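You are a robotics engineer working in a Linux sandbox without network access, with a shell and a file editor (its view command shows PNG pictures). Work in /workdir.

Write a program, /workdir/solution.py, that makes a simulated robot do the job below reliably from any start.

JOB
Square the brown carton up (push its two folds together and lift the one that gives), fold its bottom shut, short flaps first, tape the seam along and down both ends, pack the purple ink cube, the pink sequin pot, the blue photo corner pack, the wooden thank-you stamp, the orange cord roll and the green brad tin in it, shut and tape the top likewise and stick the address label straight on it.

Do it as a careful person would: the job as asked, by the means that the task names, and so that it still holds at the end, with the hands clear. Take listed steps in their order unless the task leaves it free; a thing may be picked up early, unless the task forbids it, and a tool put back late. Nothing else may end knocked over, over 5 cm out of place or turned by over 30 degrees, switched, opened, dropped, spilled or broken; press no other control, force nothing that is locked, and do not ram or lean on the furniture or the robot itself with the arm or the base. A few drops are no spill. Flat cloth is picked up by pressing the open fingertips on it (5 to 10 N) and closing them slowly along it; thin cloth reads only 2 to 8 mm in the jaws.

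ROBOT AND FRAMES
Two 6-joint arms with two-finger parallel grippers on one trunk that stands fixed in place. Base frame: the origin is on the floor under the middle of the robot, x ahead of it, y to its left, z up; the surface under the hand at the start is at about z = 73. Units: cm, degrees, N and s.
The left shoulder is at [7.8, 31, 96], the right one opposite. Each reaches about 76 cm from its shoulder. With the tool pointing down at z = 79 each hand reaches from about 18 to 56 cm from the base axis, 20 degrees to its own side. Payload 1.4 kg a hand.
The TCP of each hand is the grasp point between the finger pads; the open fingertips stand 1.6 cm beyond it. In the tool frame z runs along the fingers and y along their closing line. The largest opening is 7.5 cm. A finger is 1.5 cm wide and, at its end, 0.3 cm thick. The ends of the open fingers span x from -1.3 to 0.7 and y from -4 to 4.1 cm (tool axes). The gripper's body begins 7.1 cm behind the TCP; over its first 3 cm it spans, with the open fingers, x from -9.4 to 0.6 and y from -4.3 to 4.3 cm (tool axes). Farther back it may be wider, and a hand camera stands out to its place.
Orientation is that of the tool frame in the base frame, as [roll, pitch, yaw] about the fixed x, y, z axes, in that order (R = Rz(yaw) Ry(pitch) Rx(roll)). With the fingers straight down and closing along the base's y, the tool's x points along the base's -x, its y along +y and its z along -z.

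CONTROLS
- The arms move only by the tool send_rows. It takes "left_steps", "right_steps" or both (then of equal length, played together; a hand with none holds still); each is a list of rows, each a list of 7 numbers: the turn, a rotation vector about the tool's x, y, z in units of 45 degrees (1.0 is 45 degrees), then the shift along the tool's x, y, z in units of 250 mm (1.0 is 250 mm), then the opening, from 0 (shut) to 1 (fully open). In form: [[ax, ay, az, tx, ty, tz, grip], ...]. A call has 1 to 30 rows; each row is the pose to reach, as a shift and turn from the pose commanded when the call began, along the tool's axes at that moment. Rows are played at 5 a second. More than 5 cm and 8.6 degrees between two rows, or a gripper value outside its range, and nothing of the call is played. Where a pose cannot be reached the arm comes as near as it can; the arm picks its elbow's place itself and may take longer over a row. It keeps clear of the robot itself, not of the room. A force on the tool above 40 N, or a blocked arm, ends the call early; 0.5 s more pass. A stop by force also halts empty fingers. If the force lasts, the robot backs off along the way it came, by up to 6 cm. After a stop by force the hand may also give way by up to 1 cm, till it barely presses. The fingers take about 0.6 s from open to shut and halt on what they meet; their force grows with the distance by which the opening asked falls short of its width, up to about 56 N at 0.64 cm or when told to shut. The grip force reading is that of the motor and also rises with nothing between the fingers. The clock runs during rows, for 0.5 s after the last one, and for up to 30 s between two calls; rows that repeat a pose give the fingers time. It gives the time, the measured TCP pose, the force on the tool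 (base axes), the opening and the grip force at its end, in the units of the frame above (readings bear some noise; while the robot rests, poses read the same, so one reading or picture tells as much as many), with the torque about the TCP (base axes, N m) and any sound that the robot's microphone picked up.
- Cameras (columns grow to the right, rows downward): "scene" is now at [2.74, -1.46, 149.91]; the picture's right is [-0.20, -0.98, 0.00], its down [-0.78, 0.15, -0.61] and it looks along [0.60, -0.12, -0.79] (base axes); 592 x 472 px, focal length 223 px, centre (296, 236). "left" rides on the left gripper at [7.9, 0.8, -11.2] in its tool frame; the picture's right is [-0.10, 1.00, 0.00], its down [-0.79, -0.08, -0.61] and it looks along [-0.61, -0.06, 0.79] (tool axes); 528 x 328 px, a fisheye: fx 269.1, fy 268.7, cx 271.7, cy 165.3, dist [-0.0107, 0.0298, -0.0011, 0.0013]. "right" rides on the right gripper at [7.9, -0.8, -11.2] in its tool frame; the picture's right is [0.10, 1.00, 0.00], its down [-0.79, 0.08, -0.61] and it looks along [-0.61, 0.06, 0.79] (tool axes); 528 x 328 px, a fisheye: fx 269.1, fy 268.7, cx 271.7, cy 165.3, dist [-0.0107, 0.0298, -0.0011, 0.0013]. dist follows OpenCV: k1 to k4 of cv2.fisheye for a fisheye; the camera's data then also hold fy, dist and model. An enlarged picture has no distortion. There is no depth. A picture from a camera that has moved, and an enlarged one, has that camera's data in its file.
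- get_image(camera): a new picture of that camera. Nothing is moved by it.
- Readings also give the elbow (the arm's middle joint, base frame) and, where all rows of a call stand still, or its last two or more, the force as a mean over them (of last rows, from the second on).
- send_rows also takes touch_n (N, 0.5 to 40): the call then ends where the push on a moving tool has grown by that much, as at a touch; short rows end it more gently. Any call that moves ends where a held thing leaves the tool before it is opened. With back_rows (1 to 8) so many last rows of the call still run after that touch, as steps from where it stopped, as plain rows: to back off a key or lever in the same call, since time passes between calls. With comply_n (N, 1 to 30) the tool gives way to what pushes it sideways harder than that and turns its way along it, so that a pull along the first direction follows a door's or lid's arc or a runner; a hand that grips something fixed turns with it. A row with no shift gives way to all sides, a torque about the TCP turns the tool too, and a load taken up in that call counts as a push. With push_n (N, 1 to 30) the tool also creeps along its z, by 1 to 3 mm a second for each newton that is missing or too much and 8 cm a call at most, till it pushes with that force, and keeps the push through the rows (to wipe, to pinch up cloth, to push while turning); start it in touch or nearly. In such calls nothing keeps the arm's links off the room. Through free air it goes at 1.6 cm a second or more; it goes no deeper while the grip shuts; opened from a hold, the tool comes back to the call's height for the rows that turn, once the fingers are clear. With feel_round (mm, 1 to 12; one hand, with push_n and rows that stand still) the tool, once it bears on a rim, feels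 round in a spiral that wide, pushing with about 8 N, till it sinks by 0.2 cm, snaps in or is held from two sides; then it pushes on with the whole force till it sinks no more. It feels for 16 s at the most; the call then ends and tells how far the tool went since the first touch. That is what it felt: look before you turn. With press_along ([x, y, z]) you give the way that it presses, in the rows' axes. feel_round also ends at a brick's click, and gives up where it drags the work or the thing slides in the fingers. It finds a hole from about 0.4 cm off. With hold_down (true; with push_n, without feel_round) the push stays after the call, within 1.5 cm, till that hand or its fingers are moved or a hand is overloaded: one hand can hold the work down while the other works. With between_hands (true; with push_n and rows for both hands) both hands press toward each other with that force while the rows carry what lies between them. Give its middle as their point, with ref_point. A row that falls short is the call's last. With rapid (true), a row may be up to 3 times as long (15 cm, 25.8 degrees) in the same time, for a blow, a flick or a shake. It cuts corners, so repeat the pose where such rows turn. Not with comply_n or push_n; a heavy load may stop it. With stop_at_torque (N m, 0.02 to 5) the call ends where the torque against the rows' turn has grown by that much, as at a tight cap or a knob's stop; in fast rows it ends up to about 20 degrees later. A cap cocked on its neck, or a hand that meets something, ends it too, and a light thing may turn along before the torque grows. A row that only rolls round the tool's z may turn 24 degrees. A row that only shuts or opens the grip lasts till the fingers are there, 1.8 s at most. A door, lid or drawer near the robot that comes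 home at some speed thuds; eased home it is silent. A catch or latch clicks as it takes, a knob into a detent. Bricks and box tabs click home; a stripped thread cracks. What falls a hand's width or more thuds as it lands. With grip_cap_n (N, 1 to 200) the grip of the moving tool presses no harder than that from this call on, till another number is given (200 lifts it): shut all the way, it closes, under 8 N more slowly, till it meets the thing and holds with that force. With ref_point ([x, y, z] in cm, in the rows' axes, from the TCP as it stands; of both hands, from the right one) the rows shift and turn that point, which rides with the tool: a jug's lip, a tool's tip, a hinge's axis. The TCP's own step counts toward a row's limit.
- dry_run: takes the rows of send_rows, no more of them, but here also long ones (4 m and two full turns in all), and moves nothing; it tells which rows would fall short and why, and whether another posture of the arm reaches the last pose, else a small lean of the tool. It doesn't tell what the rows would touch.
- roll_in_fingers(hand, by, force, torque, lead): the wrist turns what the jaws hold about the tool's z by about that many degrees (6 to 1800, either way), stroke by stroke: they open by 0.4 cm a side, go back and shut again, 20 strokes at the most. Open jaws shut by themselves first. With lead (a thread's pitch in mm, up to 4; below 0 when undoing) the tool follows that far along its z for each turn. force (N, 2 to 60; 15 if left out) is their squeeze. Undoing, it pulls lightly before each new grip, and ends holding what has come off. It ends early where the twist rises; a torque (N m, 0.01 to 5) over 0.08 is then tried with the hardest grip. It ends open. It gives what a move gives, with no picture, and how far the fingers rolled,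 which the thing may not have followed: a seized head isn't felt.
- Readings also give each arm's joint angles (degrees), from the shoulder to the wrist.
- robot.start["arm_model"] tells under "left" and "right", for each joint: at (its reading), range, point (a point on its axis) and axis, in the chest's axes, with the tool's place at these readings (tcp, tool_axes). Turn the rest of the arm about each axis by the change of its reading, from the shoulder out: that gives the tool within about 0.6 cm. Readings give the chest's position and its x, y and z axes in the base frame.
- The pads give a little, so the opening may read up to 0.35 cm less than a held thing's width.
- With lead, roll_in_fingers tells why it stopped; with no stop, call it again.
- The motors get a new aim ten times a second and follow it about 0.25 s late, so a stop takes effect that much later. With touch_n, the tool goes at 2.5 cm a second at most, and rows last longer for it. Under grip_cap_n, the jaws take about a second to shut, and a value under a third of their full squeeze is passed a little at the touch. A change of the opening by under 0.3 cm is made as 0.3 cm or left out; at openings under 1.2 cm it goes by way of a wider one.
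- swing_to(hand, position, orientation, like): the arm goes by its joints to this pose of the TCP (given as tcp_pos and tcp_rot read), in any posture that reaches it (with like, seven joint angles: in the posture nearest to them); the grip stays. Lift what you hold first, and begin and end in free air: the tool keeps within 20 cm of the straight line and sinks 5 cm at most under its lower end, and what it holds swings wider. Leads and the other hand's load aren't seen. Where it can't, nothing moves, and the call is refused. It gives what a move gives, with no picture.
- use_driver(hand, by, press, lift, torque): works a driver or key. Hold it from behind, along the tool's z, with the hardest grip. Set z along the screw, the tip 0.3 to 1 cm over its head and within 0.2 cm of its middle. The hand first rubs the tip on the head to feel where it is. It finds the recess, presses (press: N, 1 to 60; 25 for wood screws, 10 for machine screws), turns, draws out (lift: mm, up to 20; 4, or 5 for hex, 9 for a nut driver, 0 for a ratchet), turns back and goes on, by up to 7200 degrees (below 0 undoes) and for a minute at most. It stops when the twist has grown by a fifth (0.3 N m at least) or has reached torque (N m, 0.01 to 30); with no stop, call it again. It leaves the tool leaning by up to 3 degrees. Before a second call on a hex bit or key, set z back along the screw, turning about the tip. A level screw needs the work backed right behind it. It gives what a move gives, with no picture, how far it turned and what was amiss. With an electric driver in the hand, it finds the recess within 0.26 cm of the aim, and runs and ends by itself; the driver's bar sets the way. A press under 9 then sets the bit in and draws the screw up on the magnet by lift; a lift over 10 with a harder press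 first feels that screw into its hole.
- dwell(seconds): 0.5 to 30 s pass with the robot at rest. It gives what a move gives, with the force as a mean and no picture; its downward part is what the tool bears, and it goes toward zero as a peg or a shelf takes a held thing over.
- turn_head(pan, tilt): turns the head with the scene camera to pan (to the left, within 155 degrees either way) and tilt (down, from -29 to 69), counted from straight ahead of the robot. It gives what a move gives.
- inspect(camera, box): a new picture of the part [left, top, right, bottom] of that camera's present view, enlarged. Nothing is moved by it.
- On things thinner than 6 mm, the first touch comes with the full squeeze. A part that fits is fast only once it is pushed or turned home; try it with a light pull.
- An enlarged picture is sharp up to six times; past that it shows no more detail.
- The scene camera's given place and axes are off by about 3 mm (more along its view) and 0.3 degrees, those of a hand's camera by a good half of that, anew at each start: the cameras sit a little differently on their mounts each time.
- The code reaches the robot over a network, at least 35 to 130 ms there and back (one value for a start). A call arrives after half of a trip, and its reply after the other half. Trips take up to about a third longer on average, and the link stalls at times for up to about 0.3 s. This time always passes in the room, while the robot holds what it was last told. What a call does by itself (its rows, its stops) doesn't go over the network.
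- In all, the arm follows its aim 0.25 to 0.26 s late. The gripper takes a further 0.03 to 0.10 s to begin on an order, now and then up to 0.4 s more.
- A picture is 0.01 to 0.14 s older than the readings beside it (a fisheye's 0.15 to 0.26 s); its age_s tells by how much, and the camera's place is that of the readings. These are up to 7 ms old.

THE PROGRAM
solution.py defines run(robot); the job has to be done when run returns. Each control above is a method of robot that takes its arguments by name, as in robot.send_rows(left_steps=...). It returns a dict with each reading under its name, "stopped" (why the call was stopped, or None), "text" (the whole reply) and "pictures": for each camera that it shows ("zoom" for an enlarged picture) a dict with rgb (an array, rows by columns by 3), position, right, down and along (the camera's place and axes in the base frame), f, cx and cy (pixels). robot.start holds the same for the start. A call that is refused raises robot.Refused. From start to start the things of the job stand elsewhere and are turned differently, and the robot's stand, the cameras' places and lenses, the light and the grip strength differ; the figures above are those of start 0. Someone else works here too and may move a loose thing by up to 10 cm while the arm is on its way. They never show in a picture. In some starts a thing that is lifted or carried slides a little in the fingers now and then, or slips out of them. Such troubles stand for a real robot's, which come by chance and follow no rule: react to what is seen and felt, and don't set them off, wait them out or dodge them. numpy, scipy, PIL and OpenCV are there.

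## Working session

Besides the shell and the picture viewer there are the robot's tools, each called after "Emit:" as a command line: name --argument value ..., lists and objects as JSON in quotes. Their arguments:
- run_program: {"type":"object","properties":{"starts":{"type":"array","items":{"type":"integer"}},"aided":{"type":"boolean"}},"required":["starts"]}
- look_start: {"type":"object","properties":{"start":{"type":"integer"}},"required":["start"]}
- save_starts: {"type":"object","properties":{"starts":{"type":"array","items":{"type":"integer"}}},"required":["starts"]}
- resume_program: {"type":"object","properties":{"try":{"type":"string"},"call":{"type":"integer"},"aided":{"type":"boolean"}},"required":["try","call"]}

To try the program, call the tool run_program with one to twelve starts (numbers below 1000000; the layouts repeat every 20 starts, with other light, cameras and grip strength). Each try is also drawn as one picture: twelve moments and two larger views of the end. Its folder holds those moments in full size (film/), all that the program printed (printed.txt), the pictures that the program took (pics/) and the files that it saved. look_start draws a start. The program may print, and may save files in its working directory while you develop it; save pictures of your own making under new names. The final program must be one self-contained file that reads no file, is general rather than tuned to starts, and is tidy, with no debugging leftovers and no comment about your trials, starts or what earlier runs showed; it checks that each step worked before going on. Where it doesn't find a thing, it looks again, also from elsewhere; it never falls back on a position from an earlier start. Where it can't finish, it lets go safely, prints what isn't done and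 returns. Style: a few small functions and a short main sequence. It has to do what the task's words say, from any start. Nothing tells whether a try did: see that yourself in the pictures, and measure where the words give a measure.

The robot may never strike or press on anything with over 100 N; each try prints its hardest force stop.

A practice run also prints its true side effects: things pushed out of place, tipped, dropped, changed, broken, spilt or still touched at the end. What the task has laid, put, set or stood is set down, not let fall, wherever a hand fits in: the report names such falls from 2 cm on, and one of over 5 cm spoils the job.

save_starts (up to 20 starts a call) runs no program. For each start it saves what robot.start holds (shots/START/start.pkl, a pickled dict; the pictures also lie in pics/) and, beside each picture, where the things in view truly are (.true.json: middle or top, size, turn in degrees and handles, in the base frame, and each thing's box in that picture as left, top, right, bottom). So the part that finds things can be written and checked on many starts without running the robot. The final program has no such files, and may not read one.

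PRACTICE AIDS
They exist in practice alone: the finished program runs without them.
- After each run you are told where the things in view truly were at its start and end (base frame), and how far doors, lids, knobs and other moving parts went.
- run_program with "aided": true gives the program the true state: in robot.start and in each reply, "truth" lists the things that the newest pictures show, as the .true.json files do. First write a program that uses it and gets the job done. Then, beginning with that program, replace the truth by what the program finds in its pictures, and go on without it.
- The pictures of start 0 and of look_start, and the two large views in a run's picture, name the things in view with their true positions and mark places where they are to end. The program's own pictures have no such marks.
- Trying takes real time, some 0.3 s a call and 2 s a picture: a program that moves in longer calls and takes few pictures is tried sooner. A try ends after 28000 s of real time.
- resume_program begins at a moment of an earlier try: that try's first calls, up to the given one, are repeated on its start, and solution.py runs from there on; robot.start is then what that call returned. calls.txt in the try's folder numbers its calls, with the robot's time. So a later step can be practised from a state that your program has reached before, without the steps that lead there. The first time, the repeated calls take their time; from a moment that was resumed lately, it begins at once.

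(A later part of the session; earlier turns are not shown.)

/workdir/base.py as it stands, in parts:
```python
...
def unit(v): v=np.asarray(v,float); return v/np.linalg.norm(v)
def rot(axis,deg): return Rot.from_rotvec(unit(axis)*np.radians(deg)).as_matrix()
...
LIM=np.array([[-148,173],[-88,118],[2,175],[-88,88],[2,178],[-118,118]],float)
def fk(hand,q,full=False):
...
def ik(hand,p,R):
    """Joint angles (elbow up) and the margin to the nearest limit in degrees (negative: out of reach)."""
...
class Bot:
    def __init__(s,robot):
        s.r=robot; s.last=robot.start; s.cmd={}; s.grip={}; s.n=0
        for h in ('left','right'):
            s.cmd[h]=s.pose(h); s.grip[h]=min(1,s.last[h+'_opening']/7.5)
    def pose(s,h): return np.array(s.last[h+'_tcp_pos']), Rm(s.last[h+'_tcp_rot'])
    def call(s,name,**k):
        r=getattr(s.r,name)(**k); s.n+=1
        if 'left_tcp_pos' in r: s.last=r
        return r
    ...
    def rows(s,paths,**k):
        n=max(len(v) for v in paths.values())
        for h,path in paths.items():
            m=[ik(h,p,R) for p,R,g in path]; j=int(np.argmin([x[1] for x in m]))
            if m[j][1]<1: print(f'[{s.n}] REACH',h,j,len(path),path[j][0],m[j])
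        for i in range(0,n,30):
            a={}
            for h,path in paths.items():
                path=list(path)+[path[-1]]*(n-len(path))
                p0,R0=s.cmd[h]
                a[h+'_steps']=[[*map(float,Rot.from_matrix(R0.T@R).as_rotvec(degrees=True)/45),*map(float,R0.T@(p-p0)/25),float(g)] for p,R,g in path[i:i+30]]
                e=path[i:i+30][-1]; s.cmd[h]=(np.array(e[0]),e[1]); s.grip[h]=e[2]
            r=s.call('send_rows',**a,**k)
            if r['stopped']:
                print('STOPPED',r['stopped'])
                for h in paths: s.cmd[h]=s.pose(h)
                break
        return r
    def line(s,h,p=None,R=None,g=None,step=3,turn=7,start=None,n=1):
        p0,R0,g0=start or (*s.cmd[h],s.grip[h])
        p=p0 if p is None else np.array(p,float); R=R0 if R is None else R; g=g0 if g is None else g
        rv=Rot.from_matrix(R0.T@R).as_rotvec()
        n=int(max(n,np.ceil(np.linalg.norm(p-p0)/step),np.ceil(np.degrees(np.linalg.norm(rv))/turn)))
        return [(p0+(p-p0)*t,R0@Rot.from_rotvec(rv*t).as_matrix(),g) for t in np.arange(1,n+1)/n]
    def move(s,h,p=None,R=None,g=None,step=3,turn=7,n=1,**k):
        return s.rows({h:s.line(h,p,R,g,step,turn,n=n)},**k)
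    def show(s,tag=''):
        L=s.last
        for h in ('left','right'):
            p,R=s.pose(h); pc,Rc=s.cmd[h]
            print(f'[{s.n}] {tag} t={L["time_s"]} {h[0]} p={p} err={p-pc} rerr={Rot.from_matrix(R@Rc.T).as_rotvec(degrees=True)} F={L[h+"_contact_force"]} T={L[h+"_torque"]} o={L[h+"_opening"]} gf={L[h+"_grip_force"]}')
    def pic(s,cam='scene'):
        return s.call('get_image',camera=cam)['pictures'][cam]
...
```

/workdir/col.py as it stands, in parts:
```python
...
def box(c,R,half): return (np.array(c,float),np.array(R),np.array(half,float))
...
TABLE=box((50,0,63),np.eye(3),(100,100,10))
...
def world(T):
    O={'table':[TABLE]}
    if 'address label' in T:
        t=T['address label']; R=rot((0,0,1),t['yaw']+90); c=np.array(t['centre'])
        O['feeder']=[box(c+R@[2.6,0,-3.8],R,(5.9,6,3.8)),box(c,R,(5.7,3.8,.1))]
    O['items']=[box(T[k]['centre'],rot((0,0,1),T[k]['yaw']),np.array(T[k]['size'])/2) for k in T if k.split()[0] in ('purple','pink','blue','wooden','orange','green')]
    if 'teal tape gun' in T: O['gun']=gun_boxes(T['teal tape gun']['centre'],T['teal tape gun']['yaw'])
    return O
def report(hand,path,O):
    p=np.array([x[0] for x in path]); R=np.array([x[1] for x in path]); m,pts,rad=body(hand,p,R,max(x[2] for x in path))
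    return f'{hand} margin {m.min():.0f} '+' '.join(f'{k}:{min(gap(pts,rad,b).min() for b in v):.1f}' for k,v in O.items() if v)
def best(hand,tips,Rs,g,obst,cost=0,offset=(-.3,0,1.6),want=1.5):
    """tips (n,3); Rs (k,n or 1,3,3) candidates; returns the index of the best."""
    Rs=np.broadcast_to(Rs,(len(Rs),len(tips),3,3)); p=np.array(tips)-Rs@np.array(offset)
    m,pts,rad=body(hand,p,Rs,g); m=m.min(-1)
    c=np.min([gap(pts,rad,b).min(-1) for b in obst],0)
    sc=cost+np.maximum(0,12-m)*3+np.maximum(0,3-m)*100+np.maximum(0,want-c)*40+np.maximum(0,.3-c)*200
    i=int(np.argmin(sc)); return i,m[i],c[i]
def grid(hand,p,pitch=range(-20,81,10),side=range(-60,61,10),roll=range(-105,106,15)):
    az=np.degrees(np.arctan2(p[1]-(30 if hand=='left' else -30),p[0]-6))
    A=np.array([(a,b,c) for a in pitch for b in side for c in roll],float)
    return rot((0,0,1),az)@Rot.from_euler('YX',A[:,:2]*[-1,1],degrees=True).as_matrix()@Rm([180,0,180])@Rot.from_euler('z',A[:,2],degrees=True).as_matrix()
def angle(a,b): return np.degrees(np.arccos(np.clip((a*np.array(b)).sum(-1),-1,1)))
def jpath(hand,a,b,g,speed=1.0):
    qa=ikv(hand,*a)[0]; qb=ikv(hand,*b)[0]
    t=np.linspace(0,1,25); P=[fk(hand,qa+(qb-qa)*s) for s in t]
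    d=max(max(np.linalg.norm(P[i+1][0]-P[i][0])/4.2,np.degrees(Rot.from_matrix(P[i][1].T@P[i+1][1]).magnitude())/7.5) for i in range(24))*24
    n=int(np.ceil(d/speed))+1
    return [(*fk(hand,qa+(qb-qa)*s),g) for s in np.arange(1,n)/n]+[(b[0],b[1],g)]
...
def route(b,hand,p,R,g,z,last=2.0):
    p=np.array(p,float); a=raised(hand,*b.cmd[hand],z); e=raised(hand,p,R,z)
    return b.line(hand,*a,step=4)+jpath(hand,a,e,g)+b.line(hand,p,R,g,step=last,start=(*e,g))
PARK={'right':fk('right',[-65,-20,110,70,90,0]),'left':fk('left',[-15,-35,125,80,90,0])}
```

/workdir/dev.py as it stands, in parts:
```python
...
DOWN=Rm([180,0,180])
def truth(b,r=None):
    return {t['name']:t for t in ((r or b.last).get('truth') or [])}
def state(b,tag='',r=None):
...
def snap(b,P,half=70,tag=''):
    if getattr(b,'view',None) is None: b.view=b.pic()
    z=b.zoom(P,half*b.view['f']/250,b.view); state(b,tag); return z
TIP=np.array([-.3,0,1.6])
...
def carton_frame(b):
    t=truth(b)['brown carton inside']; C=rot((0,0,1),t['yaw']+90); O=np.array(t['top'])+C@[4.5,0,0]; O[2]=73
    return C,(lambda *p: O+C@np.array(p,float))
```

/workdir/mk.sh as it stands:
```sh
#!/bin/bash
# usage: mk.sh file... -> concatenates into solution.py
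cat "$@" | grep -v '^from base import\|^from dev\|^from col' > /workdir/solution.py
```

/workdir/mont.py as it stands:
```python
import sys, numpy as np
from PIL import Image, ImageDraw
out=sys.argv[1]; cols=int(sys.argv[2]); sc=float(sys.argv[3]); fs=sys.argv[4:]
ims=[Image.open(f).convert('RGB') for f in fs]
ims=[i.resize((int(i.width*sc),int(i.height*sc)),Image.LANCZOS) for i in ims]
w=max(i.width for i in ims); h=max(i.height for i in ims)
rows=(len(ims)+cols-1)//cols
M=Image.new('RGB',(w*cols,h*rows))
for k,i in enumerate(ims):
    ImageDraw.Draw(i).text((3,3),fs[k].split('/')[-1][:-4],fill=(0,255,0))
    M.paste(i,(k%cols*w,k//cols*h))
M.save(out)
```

Emit:
run_program --starts '[1]' --aided true

```text
start 1: the program ran to its end; ended at 39 s after 27 calls; force stops 0; side effects: none; picture: runs/012_start1/film.png
truly, at the start (base frame, cm): brown carton middle [41.7, -12.7, 73.2], turned -106.0 degrees; purple ink cube middle [35.2, 30.9, 74.6], turned -102.0 degrees; brown carton inside top [37.4, -11.5, 80.8], turned -106.0 degrees; pink sequin pot middle [34.1, 23.4, 74.8], turned -97.0 degrees; blue photo corner pack middle [33.0, 15.9, 74.7], turned -101.0 degrees; wooden thank-you stamp middle [42.7, 29.8, 74.7], turned -96.0 degrees; orange cord roll middle [41.6, 22.3, 74.9], turned -100.0 degrees; green brad tin middle [40.5, 14.8, 74.5], turned -95.0 degrees; address label middle [55.6, 11.2, 80.5], turned -80.0 degrees; brown carton left bottom flap middle [34.5, -7.0, 73.8], turned to 0.0 degrees (shut 90.0, open 0.0); brown carton front bottom flap middle [33.2, -10.2, 73.2], turned to 0.0 degrees (shut 90.0, open 0.0); brown carton left wall middle [42.7, -9.3, 73.8], turned to 2.0 degrees (shut 90.0, open 0.0); brown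 carton back bottom flap middle [29.0, -24.6, 74.1], turned to 0.0 degrees (shut 90.0, open 0.0); supplies tray middle [37.9, 22.8, 73.5], turned -98.0 degrees; brown carton back wall middle [37.5, -27.1, 74.1], turned to 178.0 degrees (shut 90.0, open 0.0); brown carton left top flap middle [50.8, -11.7, 73.8], turned to 0.0 degrees (shut 90.0, open 0.0)
truly, at the end (base frame, cm): brown carton middle [41.6, -12.4, 73.2], turned -100.0 degrees; purple ink cube middle [35.2, 30.9, 74.6], turned -102.0 degrees; brown carton inside top [37.2, -11.6, 80.8], turned -100.0 degrees; pink sequin pot middle [34.1, 23.4, 74.8], turned -97.0 degrees; blue photo corner pack middle [33.0, 15.9, 74.7], turned -101.0 degrees; wooden thank-you stamp middle [42.7, 29.8, 74.7], turned -96.0 degrees; orange cord roll middle [41.6, 22.3, 74.9], turned -100.0 degrees; green brad tin middle [40.5, 14.8, 74.5], turned -95.0 degrees; address label middle [55.6, 11.2, 80.5], turned -80.0 degrees; brown carton left wall middle [42.6, -6.5, 79.0], turned to 46.6 degrees (shut 90.0, open 0.0); brown carton left bottom flap middle [34.3, -5.0, 79.0], turned to 0.0 degrees (shut 90.0, open 0.0); brown carton back wall middle [39.7, -22.5, 84.5], turned to 133.4 degrees (shut 90.0, open 0.0); brown carton right wall middle [38.7, -28.4, 78.7], turned to 46.6 degrees (shut 90.0, open 0.0); brown carton left top flap middle [51.0, -8.1, 78.9], turned to 1.3 degrees (shut 90.0, open 0.0); brown carton back bottom flap middle [31.0, -20.9, 84.5], turned to -0.0 degrees (shut 90.0, open 0.0); brown carton back top flap middle [48.5, -24.1, 84.5], turned to -0.0 degrees (shut 90.0, open 0.0)
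truly, parts that move: brown carton left bottom flap turns from 90 (shut) to 0 (open) degrees: 0 at the start, 0 to 0 on the way, 0 at the end; brown carton front bottom flap turns from 90 (shut) to 0 (open) degrees: 0 at the start, 0 to 0.1 on the way, 0.1 at the end; brown carton left wall turns from 90 (shut) to 0 (open) degrees: 2 at the start, 2 to 109.8 on the way, 46.6 at the end; brown carton back bottom flap turns from 90 (shut) to 0 (open) degrees: 0 at the start, 0 to 0 on the way, -0 at the end; brown carton back wall turns from 90 (shut) to 0 (open) degrees: 178 at the start, 70.2 to 178 on the way, 133.4 at the end; brown carton left top flap turns from 90 (shut) to 0 (open) degrees: 0 at the start, 0 to 3.7 on the way, 1.3 at the end; window handle turns from 0 (shut) to 90 (open) degrees: 0 at the start, 0 to 0 on the way, 0 at the end; brown carton back top flap turns from 90 (shut) to 0 (open) degrees: 0 at the start, 0 to 0 on the way, -0 at the end
07 -38.01  74.78] err=[-0.02 -0.46 -0.1 ] rerr=[-1.2   0.51  0.71] F=[-0.2, -1.9, -0.4] T=[-0.02, 0.01, 0.03] o=0.0 gf=39.3
[13]  C[40.7, -12.6, 73.2] yaw-102.0 tilt0 in[36.4, -11.7, 80.9],-102.0 lw=2 lbf=0 bw=178 ltf=0 bbf=0 fbf=0 btf=0
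[14] a10 t=23.8 l p=[41.78 -0.99 74.62] err=[-0.12 -0.11  0.44] rerr=[-0.48  0.57 -0.03] F=[-1.4, 2.1, 5.2] T=[0.03, -0.02, 0.03] o=0.0 gf=36.5
[14] a10 t=23.8 r p=[ 34.16 -37.86  77.16] err=[ 0.02 -0.52 -0.15] rerr=[-1.8  -0.03  0.8 ] F=[-1.2, -2.8, -1.6] T=[-0.02, 0.0, 0.04] o=0.0 gf=39.7
[15]  C[40.8, -12.6, 73.9] yaw-102.0 tilt4 in[36.5, -11.3, 81.5],-102.0 lw=2 lbf=0 bw=178 ltf=0 bbf=0 fbf=0 btf=0
[16] a30 t=25.4 l p=[41.78 -0.97 74.62] err=[-0.12 -0.09  0.44] rerr=[-0.46  0.66  0.17] F=[-1.0, 3.2, 5.0] T=[-0.01, 0.04, 0.06] o=0.0 gf=36.5
[16] a30 t=25.4 r p=[ 34.28 -37.11  81.49] err=[-0.21 -1.45 -0.39] rerr=[-4.05  0.48  1.48] F=[-1.6, -6.5, 0.0] T=[-0.05, 0.01, 0.05] o=0.0 gf=38.9
[17]  C[40.9, -12.4, 75.2] yaw-102.0 tilt10 in[36.8, -10.2, 82.7],-102.0 lw=2 lbf=0 bw=178 ltf=0 bbf=0 fbf=0 btf=0
[18] a60 t=27.0 l p=[41.85 -0.72 74.6 ] err=[-0.05  0.16  0.42] rerr=[0.08 1.13 0.89] F=[1.7, 6.3, 7.8] T=[0.04, 0.08, 0.14] o=0.0 gf=36.3
[18] a60 t=27.0 r p=[ 33.94 -34.7   86.69] err=[-1.65 -4.19 -0.31] rerr=[-11.68   3.54   3.89] F=[-3.8, -15.7, 4.3] T=[-0.14, -0.01, 0.13] o=0.0 gf=38.8
[19]  C[41.0, -11.7, 76.7] yaw-104.0 tilt19 in[37.3, -8.3, 84.0],-104.0 lw=2 lbf=0 bw=178 ltf=0 bbf=0 fbf=0 btf=0
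[20] a90 t=28.7 l p=[41.88 -0.56 74.58] err=[-0.02  0.32  0.4 ] rerr=[0.3  1.18 0.9 ] F=[1.9, 6.4, 9.0] T=[0.04, 0.07, 0.07] o=0.0 gf=37.2
[20] a90 t=28.7 r p=[ 36.41 -24.2   88.88] err=[-0.68 -0.73  0.  ] rerr=[-2.28  1.08  0.61] F=[-2.2, -2.1, 0.3] T=[-0.05, 0.05, 0.04] o=0.0 gf=39.6
[21]  C[40.9, -12.2, 73.3] yaw-104.0 tilt1 in[36.5, -11.3, 81.0],-104.0 lw=86 lbf=0 bw=94 ltf=0 bbf=-0 fbf=0 btf=-0
[22] a110 t=30.3 l p=[41.88 -0.56 74.58] err=[-0.02  0.32  0.4 ] rerr=[0.35 1.37 1.2 ] F=[2.2, 5.9, 7.3] T=[-0.35, 0.25, 0.14] o=0.0 gf=36.4
[22] a110 t=30.3 r p=[ 36.95 -19.93  87.86] err=[-1.16 -1.28 -0.17] rerr=[-3.48  2.52  1.05] F=[-3.8, -5.8, -0.2] T=[-0.05, 0.05, 0.0] o=0.0 gf=39.5
[23]  C[40.1, -13.4, 73.5] yaw-106.0 tilt2 in[35.7, -12.3, 81.2],-106.0 lw=110 rw=110 lbf=0 rbf=0 rtf=0 ltf=4 bw=70
[25]  C[41.6, -12.4, 73.2] yaw-100.0 tilt0 in[37.2, -11.6, 80.8],-100.0 lw=47 lbf=0 bw=133 rw=47 ltf=1 bbf=-0 btf=-0
[27]  C[41.6, -12.4, 73.2] yaw-100.0 tilt0 in[37.2, -11.6, 80.8],-100.0 lw=47 lbf=0 bw=133 ltf=1 bbf=-0 btf=-0 fbf=0
```

```bash
cd /workdir; head -c 2300 runs/012_start1/printed.txt; python3 mont.py pics/m.png 4 .75 runs/012_start1/pics/*zoom.png
```

```text
[2]  C[41.7, -12.7, 73.2] yaw-106.0 tilt0 in[37.4, -11.5, 80.8],-106.0 bbf=0 bw=178 teal tape gun[46.5, -50.6, 75.9] yaw3.0 tilt0
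[4] press t=9.6 l p=[16.78 32.99 99.4 ] err=[-0.04  0.09  0.2 ] rerr=[ 0.31 -0.02 -0.05] F=[-0.5, 1.6, -0.2] T=[-0.02, -0.02, -0.02] o=7.5 gf=0.0
[4] press t=9.6 r p=[ 38.46 -19.39  75.7 ] err=[0.05 0.2  0.7 ] rerr=[ 0.62  0.34 -0.  ] F=[-0.6, -1.9, 14.9] T=[0.49, -0.09, 0.0] o=7.48 gf=0.1
[5] drag t=11.3 l p=[16.78 32.99 99.4 ] err=[-0.04  0.09  0.2 ] rerr=[ 0.31 -0.02 -0.05] F=[0.6, 0.7, 0.8] T=[0.0, 0.01, 0.01] o=7.5 gf=0.1
[5] drag t=11.3 r p=[ 36.59 -20.57  75.74] err=[1.89 1.93 0.74] rerr=[ 4.84 -3.97 -1.53] F=[3.1, 9.2, 23.3] T=[-0.78, -0.03, 0.06] o=7.41 gf=0.1
[5]  C[40.7, -13.1, 73.5] yaw-102.0 tilt2 in[36.3, -12.4, 81.2],-102.0 bw=178 bbf=0 fbf=0 lw=2 lbf=0 btf=0 ftf=0
[6]  C[40.5, -13.3, 73.2] yaw-102.0 tilt0 in[36.2, -12.4, 80.8],-102.0 bw=178 bbf=0 fbf=0 btf=0 lw=2 lbf=0 ftf=0
L 54.326080395650074 1.0835784543919955 [-0.11 -0.57 -0.81] [ 0.26  0.77 -0.58]
R 35.88849825896821 2.5660799455043786 [ 0.06  0.16 -0.98] [0.32 0.93 0.17]
left margin 54 table:1.8 feeder:1.1 items:6.6 gun:41.3 right margin 58 table:2.6 feeder:45.3 items:50.3 gun:3.8
[8] down t=19.0 l p=[41.9  -0.88 74.68] err=[-0.   0.   0.2] rerr=[0.3  0.03 0.02] F=[0.2, 1.0, 2.2] T=[0.07, 0.03, 0.02] o=0.0 gf=36.3
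[8] down t=19.0 r p=[ 33.51 -39.88  75.06] err=[-0.13 -0.18  0.28] rerr=[-0.22  0.29 -0.2 ] F=[-0.3, 0.4, 1.1] T=[-0.03, 0.03, -0.01] o=0.0 gf=40.0
[9] down t=19.8 l p=[41.77 -0.98 74.6 ] err=[-0.13 -0.1   0.42] rerr=[-0.39  0.54 -0.03] F=[-1.1, 1.6, 5.1] T=[0.08, -0.01, -0.02] o=0.0 gf=36.7
[9] down t=19.8 r p=[ 33.52 -39.79  74.71] err=[-0.12 -0.09  0.23] rerr=[-0.22  0.29 -0.1 ] F=[-1.1, -0.3, 1.7] T=[-0.01, 0.0, 0.03] o=0.0 gf=39.4
[11]  C[40.5, -13.3, 73.2] yaw-102.0 tilt0 in[36.2, -12.4, 80.8],-102.0 lw=2 lbf=0 bw=178 ltf=0 bbf=0 fbf=0 ftf=0
[13] push t=22.2 l p=[41.78 -0.98 74.62] err=[-0.12 -0.1   0.44] rerr=[-0.39  0.54 -0.03] F=[-1.3, 1.3, 4.7] T=[-0.01, -0.03, -0.01] o=0.0 gf=36.4
[13] push t=22.2 r p=[ 34.07 -38.01  74.78] err=[-0.02 -0.46 -0.1 ] rerr=[-1.2   0.51  0.71] F=[-0.2, -1.9, -0.4] T=[-0.02, 0.01, 0.03] o=0.0 gf=39.3
[13]  C[40.7, -12.6, 73.2] yaw-102.0 tilt0 in[36.4, -11.7, 80.9],-102.0 lw=2 lbf=0 bw=178 ltf=0 bbf=0 fbf=0 btf=0
```

View /workdir/pics/m.png

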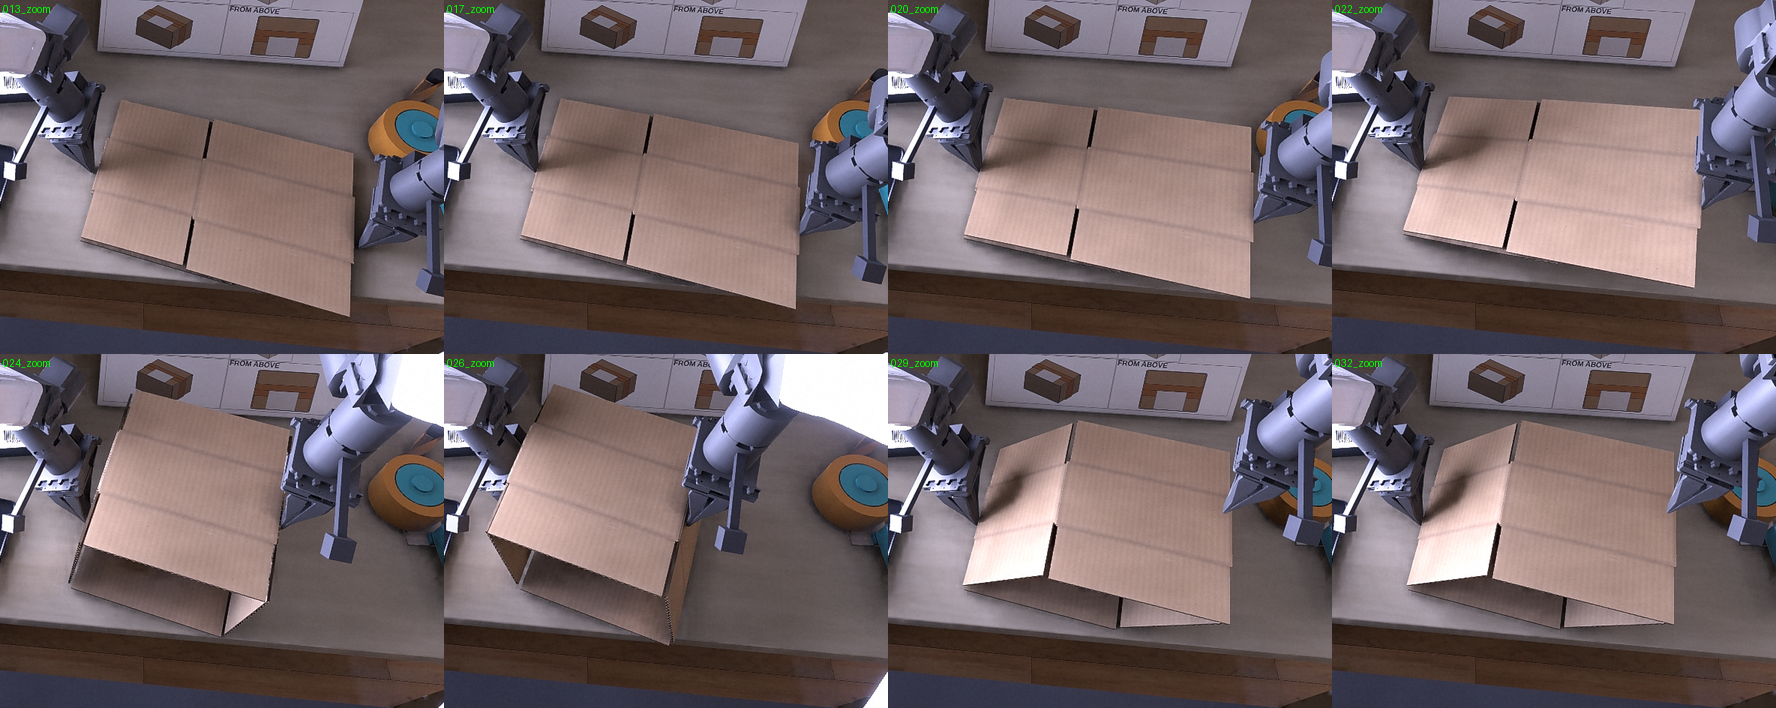

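```bash
cd /workdir
python3 - <<'EOF'
s=open('base.py').read()
s=s.replace("""            r=s.call('send_rows',**a,**k)
""","""            r=s.call('send_rows',**a,**k)
            for h in paths:
                if not r['stopped']: s.log.append((h,s.cmd[h],r[h+'_joint angles'],r[h+'_contact_force'],r[h+'_torque']))
""").replace("s.n=0\n","s.n=0; s.log=[]\n")
s=s.replace("""        for h in ('left','right'):
            p,R=s.pose(h); pc,Rc=s.cmd[h]""","""        for h in (hands or ('left','right')):
            p,R=s.pose(h); pc,Rc=s.cmd[h]""").replace("def show(s,tag=''):","def show(s,tag='',*hands):")
s+='''
STIFF=np.array([80,80,80,10,10,10.])
def loaded(hand,p,R,force,at=(0,0,0)):
    """The pose to command so that the soft arm stays at (p,R) while its point `at` (tool axes) pushes with force."""
    q,m=ik(hand,p,R)
    if q is None: return p,R
    _,_,P,A=fk(hand,q,True)
    tau=np.cross(A,(p+R@np.array(at,float)-P)/100)@np.array(force,float)
    return fk(hand,np.clip(q+np.degrees(tau/STIFF),LIM[:,0]+.5,LIM[:,1]-.5))
'''
open('base.py','w').write(s)
EOF
cat > e5.py <<'EOF'
from dev import *
from col import *
import pickle
def run(robot):
    b=Bot(robot)
    try: go(b,robot)
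    finally: pickle.dump(b.log,open('log.pkl','wb'))
def go(b,robot):
    b.rows({h:jpath(h,b.cmd[h],PARK[h],1) for h in PARK})
    b.pic(); state(b); T=truth(b); T.update(truth(b,robot.start)); O=world(T)
    C,W=carton_frame(b)
    obst=O['feeder']+O['items']+O['gun']
    sq=box(W(0,0,8),C,(12.5,11,7))
    tl=W(-1,11.7,.2); Rs=grid('left',tl)
    i,m,c=best('left',[tl],Rs[:,None],0,obst+[TABLE,sq],angle(Rs[:,:,1],C@[0,.75,-.66])+angle(Rs[:,:,2],C@[0,-.66,-.75]),want=.8); RL=Rs[i]; print('L',m,c,RL[:,2],RL[:,1])
    RR=C@rot((1,0,0),14)@DOWN; tipR=np.array([-.3,-3.75,1.6])
    tr=W(-1,-27,.2)
    pl=tl-RL@TIP; pr=tr-RR@tipR
    print(report('left',[(pl,RL,0)],O),report('right',[(pr,RR,1)],O))
    b.rows({'left':route(b,'left',pl+[0,0,1],RL,0,90),'right':route(b,'right',pr+[0,0,1],RR,1,85)})
    b.rows({'left':b.line('left',pl-[0,0,.2]),'right':b.line('right',pr-[0,0,.1])}); b.show('down')
    V=W(0,-7,5)
    def at(a,F,dn=0):
        a=np.radians(a); fold=W(-1,-10.5-15*np.cos(a),.5+15*np.sin(a))
        d=unit(W(-1,11.5,.5)-fold)
        return (*loaded('right',fold+[0,0,-.8]-RR@tipR,RR,d*F+[0,0,-dn],tipR),1)
    b.move('right',*at(2,0),step=.5); b.show('touch'); state(b)
    b.rows({'right':[at(2,F) for F in (4,8,12)]}); b.show('push'); state(b)
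    b.rows({'right':[at(a,F) for a,F in ((4,15),(6,17),(8,19))]}); b.show('push'); state(b)
    b.rows({'right':[at(a,F) for a,F in ((9,20),(10,22),(11,23))]}); b.show('push'); snap(b,V,80)
    b.rows({'right':[at(a,F) for a,F in ((15,20),(20,15),(25,10),(30,8),(38,6),(46,5))]}); b.show('push'); snap(b,V,80)
    b.rows({'right':[at(a,4) for a in range(52,91,6)]}); b.show('push'); snap(b,V,80)
    b.rows({'right':[at(90,3,dn) for dn in (4,8)]}); b.show('press'); state(b)
    p,R=b.cmd['left']
    b.rows({'left':b.line('left',p+[0,2,14],step=4)}); b.rows({'left':jpath('left',b.cmd['left'],PARK['left'],0)}); b.show('gone'); snap(b,V,80)
EOF
./mk.sh base.py dev.py col.py e5.py
```

```text
(no output)
```

Emit:
run_program --starts '[1]' --aided true

```text
start 1: the program ran to its end; ended at 25 s after 18 calls; force stops 0; side effects: none; picture: runs/013_start1/film.png
truly, at the start (base frame, cm): brown carton middle [41.7, -12.7, 73.2], turned -106.0 degrees; purple ink cube middle [35.2, 30.9, 74.6], turned -102.0 degrees; brown carton inside top [37.4, -11.5, 80.8], turned -106.0 degrees; pink sequin pot middle [34.1, 23.4, 74.8], turned -97.0 degrees; blue photo corner pack middle [33.0, 15.9, 74.7], turned -101.0 degrees; wooden thank-you stamp middle [42.7, 29.8, 74.7], turned -96.0 degrees; orange cord roll middle [41.6, 22.3, 74.9], turned -100.0 degrees; green brad tin middle [40.5, 14.8, 74.5], turned -95.0 degrees; address label middle [55.6, 11.2, 80.5], turned -80.0 degrees; brown carton left bottom flap middle [34.5, -7.0, 73.8], turned to 0.0 degrees (shut 90.0, open 0.0); brown carton front bottom flap middle [33.2, -10.2, 73.2], turned to 0.0 degrees (shut 90.0, open 0.0); brown carton left wall middle [42.7, -9.3, 73.8], turned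 to 2.0 degrees (shut 90.0, open 0.0); brown carton back bottom flap middle [29.0, -24.6, 74.1], turned to 0.0 degrees (shut 90.0, open 0.0); supplies tray middle [37.9, 22.8, 73.5], turned -98.0 degrees; brown carton back wall middle [37.5, -27.1, 74.1], turned to 178.0 degrees (shut 90.0, open 0.0); brown carton left top flap middle [50.8, -11.7, 73.8], turned to 0.0 degrees (shut 90.0, open 0.0)
truly, at the end (base frame, cm): brown carton middle [44.6, -3.3, 73.2], turned -110.0 degrees; purple ink cube middle [35.2, 30.9, 74.6], turned -102.0 degrees; brown carton inside top [40.5, -1.8, 80.8], turned -110.0 degrees; pink sequin pot middle [34.1, 23.4, 74.8], turned -97.0 degrees; blue photo corner pack middle [33.0, 15.9, 74.7], turned -101.0 degrees; wooden thank-you stamp middle [42.7, 29.8, 74.7], turned -96.0 degrees; orange cord roll middle [41.6, 22.3, 74.9], turned -100.0 degrees; green brad tin middle [40.5, 14.8, 74.5], turned -95.0 degrees; address label middle [55.6, 11.3, 80.5], turned -81.0 degrees; brown carton back wall middle [39.6, -16.9, 77.4], turned to 165.2 degrees (shut 90.0, open 0.0); brown carton back bottom flap middle [31.3, -13.8, 77.4], turned to 0.0 degrees (shut 90.0, open 0.0); brown carton back top flap middle [47.9, -20.0, 77.4], turned to 0.0 degrees (shut 90.0, open 0.0); brown carton right bottom flap middle [30.3, -17.5, 75.1], turned to 0.0 degrees (shut 90.0, open 0.0); brown carton front bottom flap middle [36.3, -0.2, 73.2], turned to 1.0 degrees (shut 90.0, open 0.0); brown carton left wall middle [46.0, 0.2, 75.5], turned to 14.8 degrees (shut 90.0, open 0.0); brown carton front top flap middle [53.0, -6.4, 73.2], turned to 0.7 degrees (shut 90.0, open 0.0)
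truly, parts that move: brown carton left bottom flap turns from 90 (shut) to 0 (open) degrees: 0 at the start, 0 to 0 on the way, 0 at the end; brown carton front bottom flap turns from 90 (shut) to 0 (open) degrees: 0 at the start, 0 to 1 on the way, 1 at the end; brown carton left wall turns from 90 (shut) to 0 (open) degrees: 2 at the start, 2 to 17.8 on the way, 14.8 at the end; brown carton back bottom flap turns from 90 (shut) to 0 (open) degrees: 0 at the start, 0 to 0 on the way, 0 at the end; brown carton back wall turns from 90 (shut) to 0 (open) degrees: 178 at the start, 162.2 to 178 on the way, 165.2 at the end; brown carton left top flap turns from 90 (shut) to 0 (open) degrees: 0 at the start, 0 to 0.3 on the way, 0.3 at the end; window handle turns from 0 (shut) to 90 (open) degrees: 0 at the start, 0 to 0 on the way, 0 at the end; brown carton back top flap turns from 90 (shut) to 0 (open) degrees: 0 at the start, 0 to 0 on the way, 0 at the end
 in[37.8, -10.0, 80.9],-106.0 bw=178 lw=2 bbf=0 lbf=0 btf=0 ltf=0 fbf=0
[7] push t=13.8 l p=[43.92  0.72 74.62] err=[0.05 0.89 0.38] rerr=[1.41 0.71 1.16] F=[3.2, 10.8, 12.9] T=[-0.03, 0.04, 0.1] o=0.0 gf=36.5
[7] push t=13.8 r p=[ 34.08 -31.09  77.51] err=[-1.72 -4.83 -2.18] rerr=[-15.93   3.42   2.7 ] F=[-5.4, -17.8, -1.1] T=[-0.51, 0.13, -0.18] o=7.51 gf=1.0
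[7]  C[42.1, -10.6, 73.6] yaw-108.0 tilt2 in[38.0, -8.9, 81.3],-108.0 bw=178 lw=2 bbf=0 lbf=0 ltf=0 btf=0 fbf=0
[8] push t=14.9 l p=[44.02  1.01 74.62] err=[0.15 1.18 0.38] rerr=[2.25 0.18 0.86] F=[2.8, 11.7, 15.0] T=[0.16, -0.11, -0.03] o=0.0 gf=36.5
[8] push t=14.9 r p=[ 33.72 -30.37  78.46] err=[-2.28 -5.64 -2.7 ] rerr=[-19.52   4.82   3.19] F=[-8.7, -25.3, 0.5] T=[-0.69, 0.16, -0.24] o=7.51 gf=1.1
[10]  C[42.1, -10.2, 73.9] yaw-108.0 tilt4 in[38.0, -8.3, 81.5],-108.0 bw=178 lw=2 lbf=0 bbf=0 ltf=0 btf=0 fbf=0
[11] push t=16.8 l p=[44.02  1.   74.62] err=[0.15 1.17 0.38] rerr=[2.29 0.05 0.88] F=[3.7, 10.4, 12.9] T=[0.12, 0.06, 0.03] o=0.0 gf=36.8
[11] push t=16.8 r p=[ 35.26 -29.73  85.52] err=[-0.97 -2.2  -0.7 ] rerr=[-6.92  2.14  1.17] F=[-3.0, -9.0, 1.1] T=[-0.23, 0.0, -0.06] o=7.5 gf=0.3
[12]  C[42.5, -10.0, 76.1] yaw-106.0 tilt16 in[38.9, -6.7, 83.5],-106.0 lw=2 bw=178 lbf=0 bbf=0 ltf=0 btf=0 fbf=0
[13] push t=18.8 l p=[44.03  1.03 74.61] err=[0.16 1.2  0.37] rerr=[2.43 0.1  1.  ] F=[3.0, 9.5, 12.3] T=[0.22, 0.19, -0.07] o=0.0 gf=36.1
[13] push t=18.8 r p=[ 33.54 -25.83  90.14] err=[-5.43 -7.31 -0.03] rerr=[-21.44  11.31   3.57] F=[-9.3, -23.8, 9.6] T=[-0.62, 0.01, -0.3] o=7.51 gf=0.3
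[14]  C[42.0, -9.2, 78.0] yaw-111.0 tilt26 in[39.0, -4.5, 84.9],-111.0 lw=2 bw=178 lbf=0 bbf=0 ltf=0 btf=0 fbf=0
[15] press t=19.8 l p=[44.04  1.03 74.6 ] err=[0.17 1.2  0.36] rerr=[2.43 0.1  1.  ] F=[3.3, 11.7, 13.1] T=[0.09, 0.16, 0.08] o=0.0 gf=35.8
[15] press t=19.8 r p=[ 33.06 -25.78  89.1 ] err=[-5.57 -7.03  0.56] rerr=[-19.97  11.72   4.22] F=[-7.5, -25.1, 16.8] T=[0.49, -0.25, -0.56] o=7.51 gf=0.4
[15]  C[41.7, -9.6, 76.6] yaw-111.0 tilt18 in[38.3, -5.8, 83.9],-111.0 lw=18 bw=162 rbf=-0 lbf=0 bbf=0 ltf=0 btf=0
[17] gone t=24.7 l p=[16.92 32.92 99.27] err=[0.1  0.02 0.07] rerr=[-0.48 -0.13  0.11] F=[0.9, 0.1, 1.3] T=[0.0, 0.03, -0.01] o=0.0 gf=36.7
[17] gone t=24.7 r p=[ 38.43 -18.96  88.65] err=[-0.2  -0.21  0.11] rerr=[-0.42 -0.19  0.41] F=[-0.9, -0.5, 0.7] T=[-0.03, 0.01, 0.04] o=7.5 gf=0.0
[18]  C[44.6, -3.3, 73.2] yaw-110.0 tilt0 in[40.5, -1.8, 80.8],-110.0 bw=165 bbf=0 btf=0 rbf=0 fbf=1 lw=15 ftf=1
```

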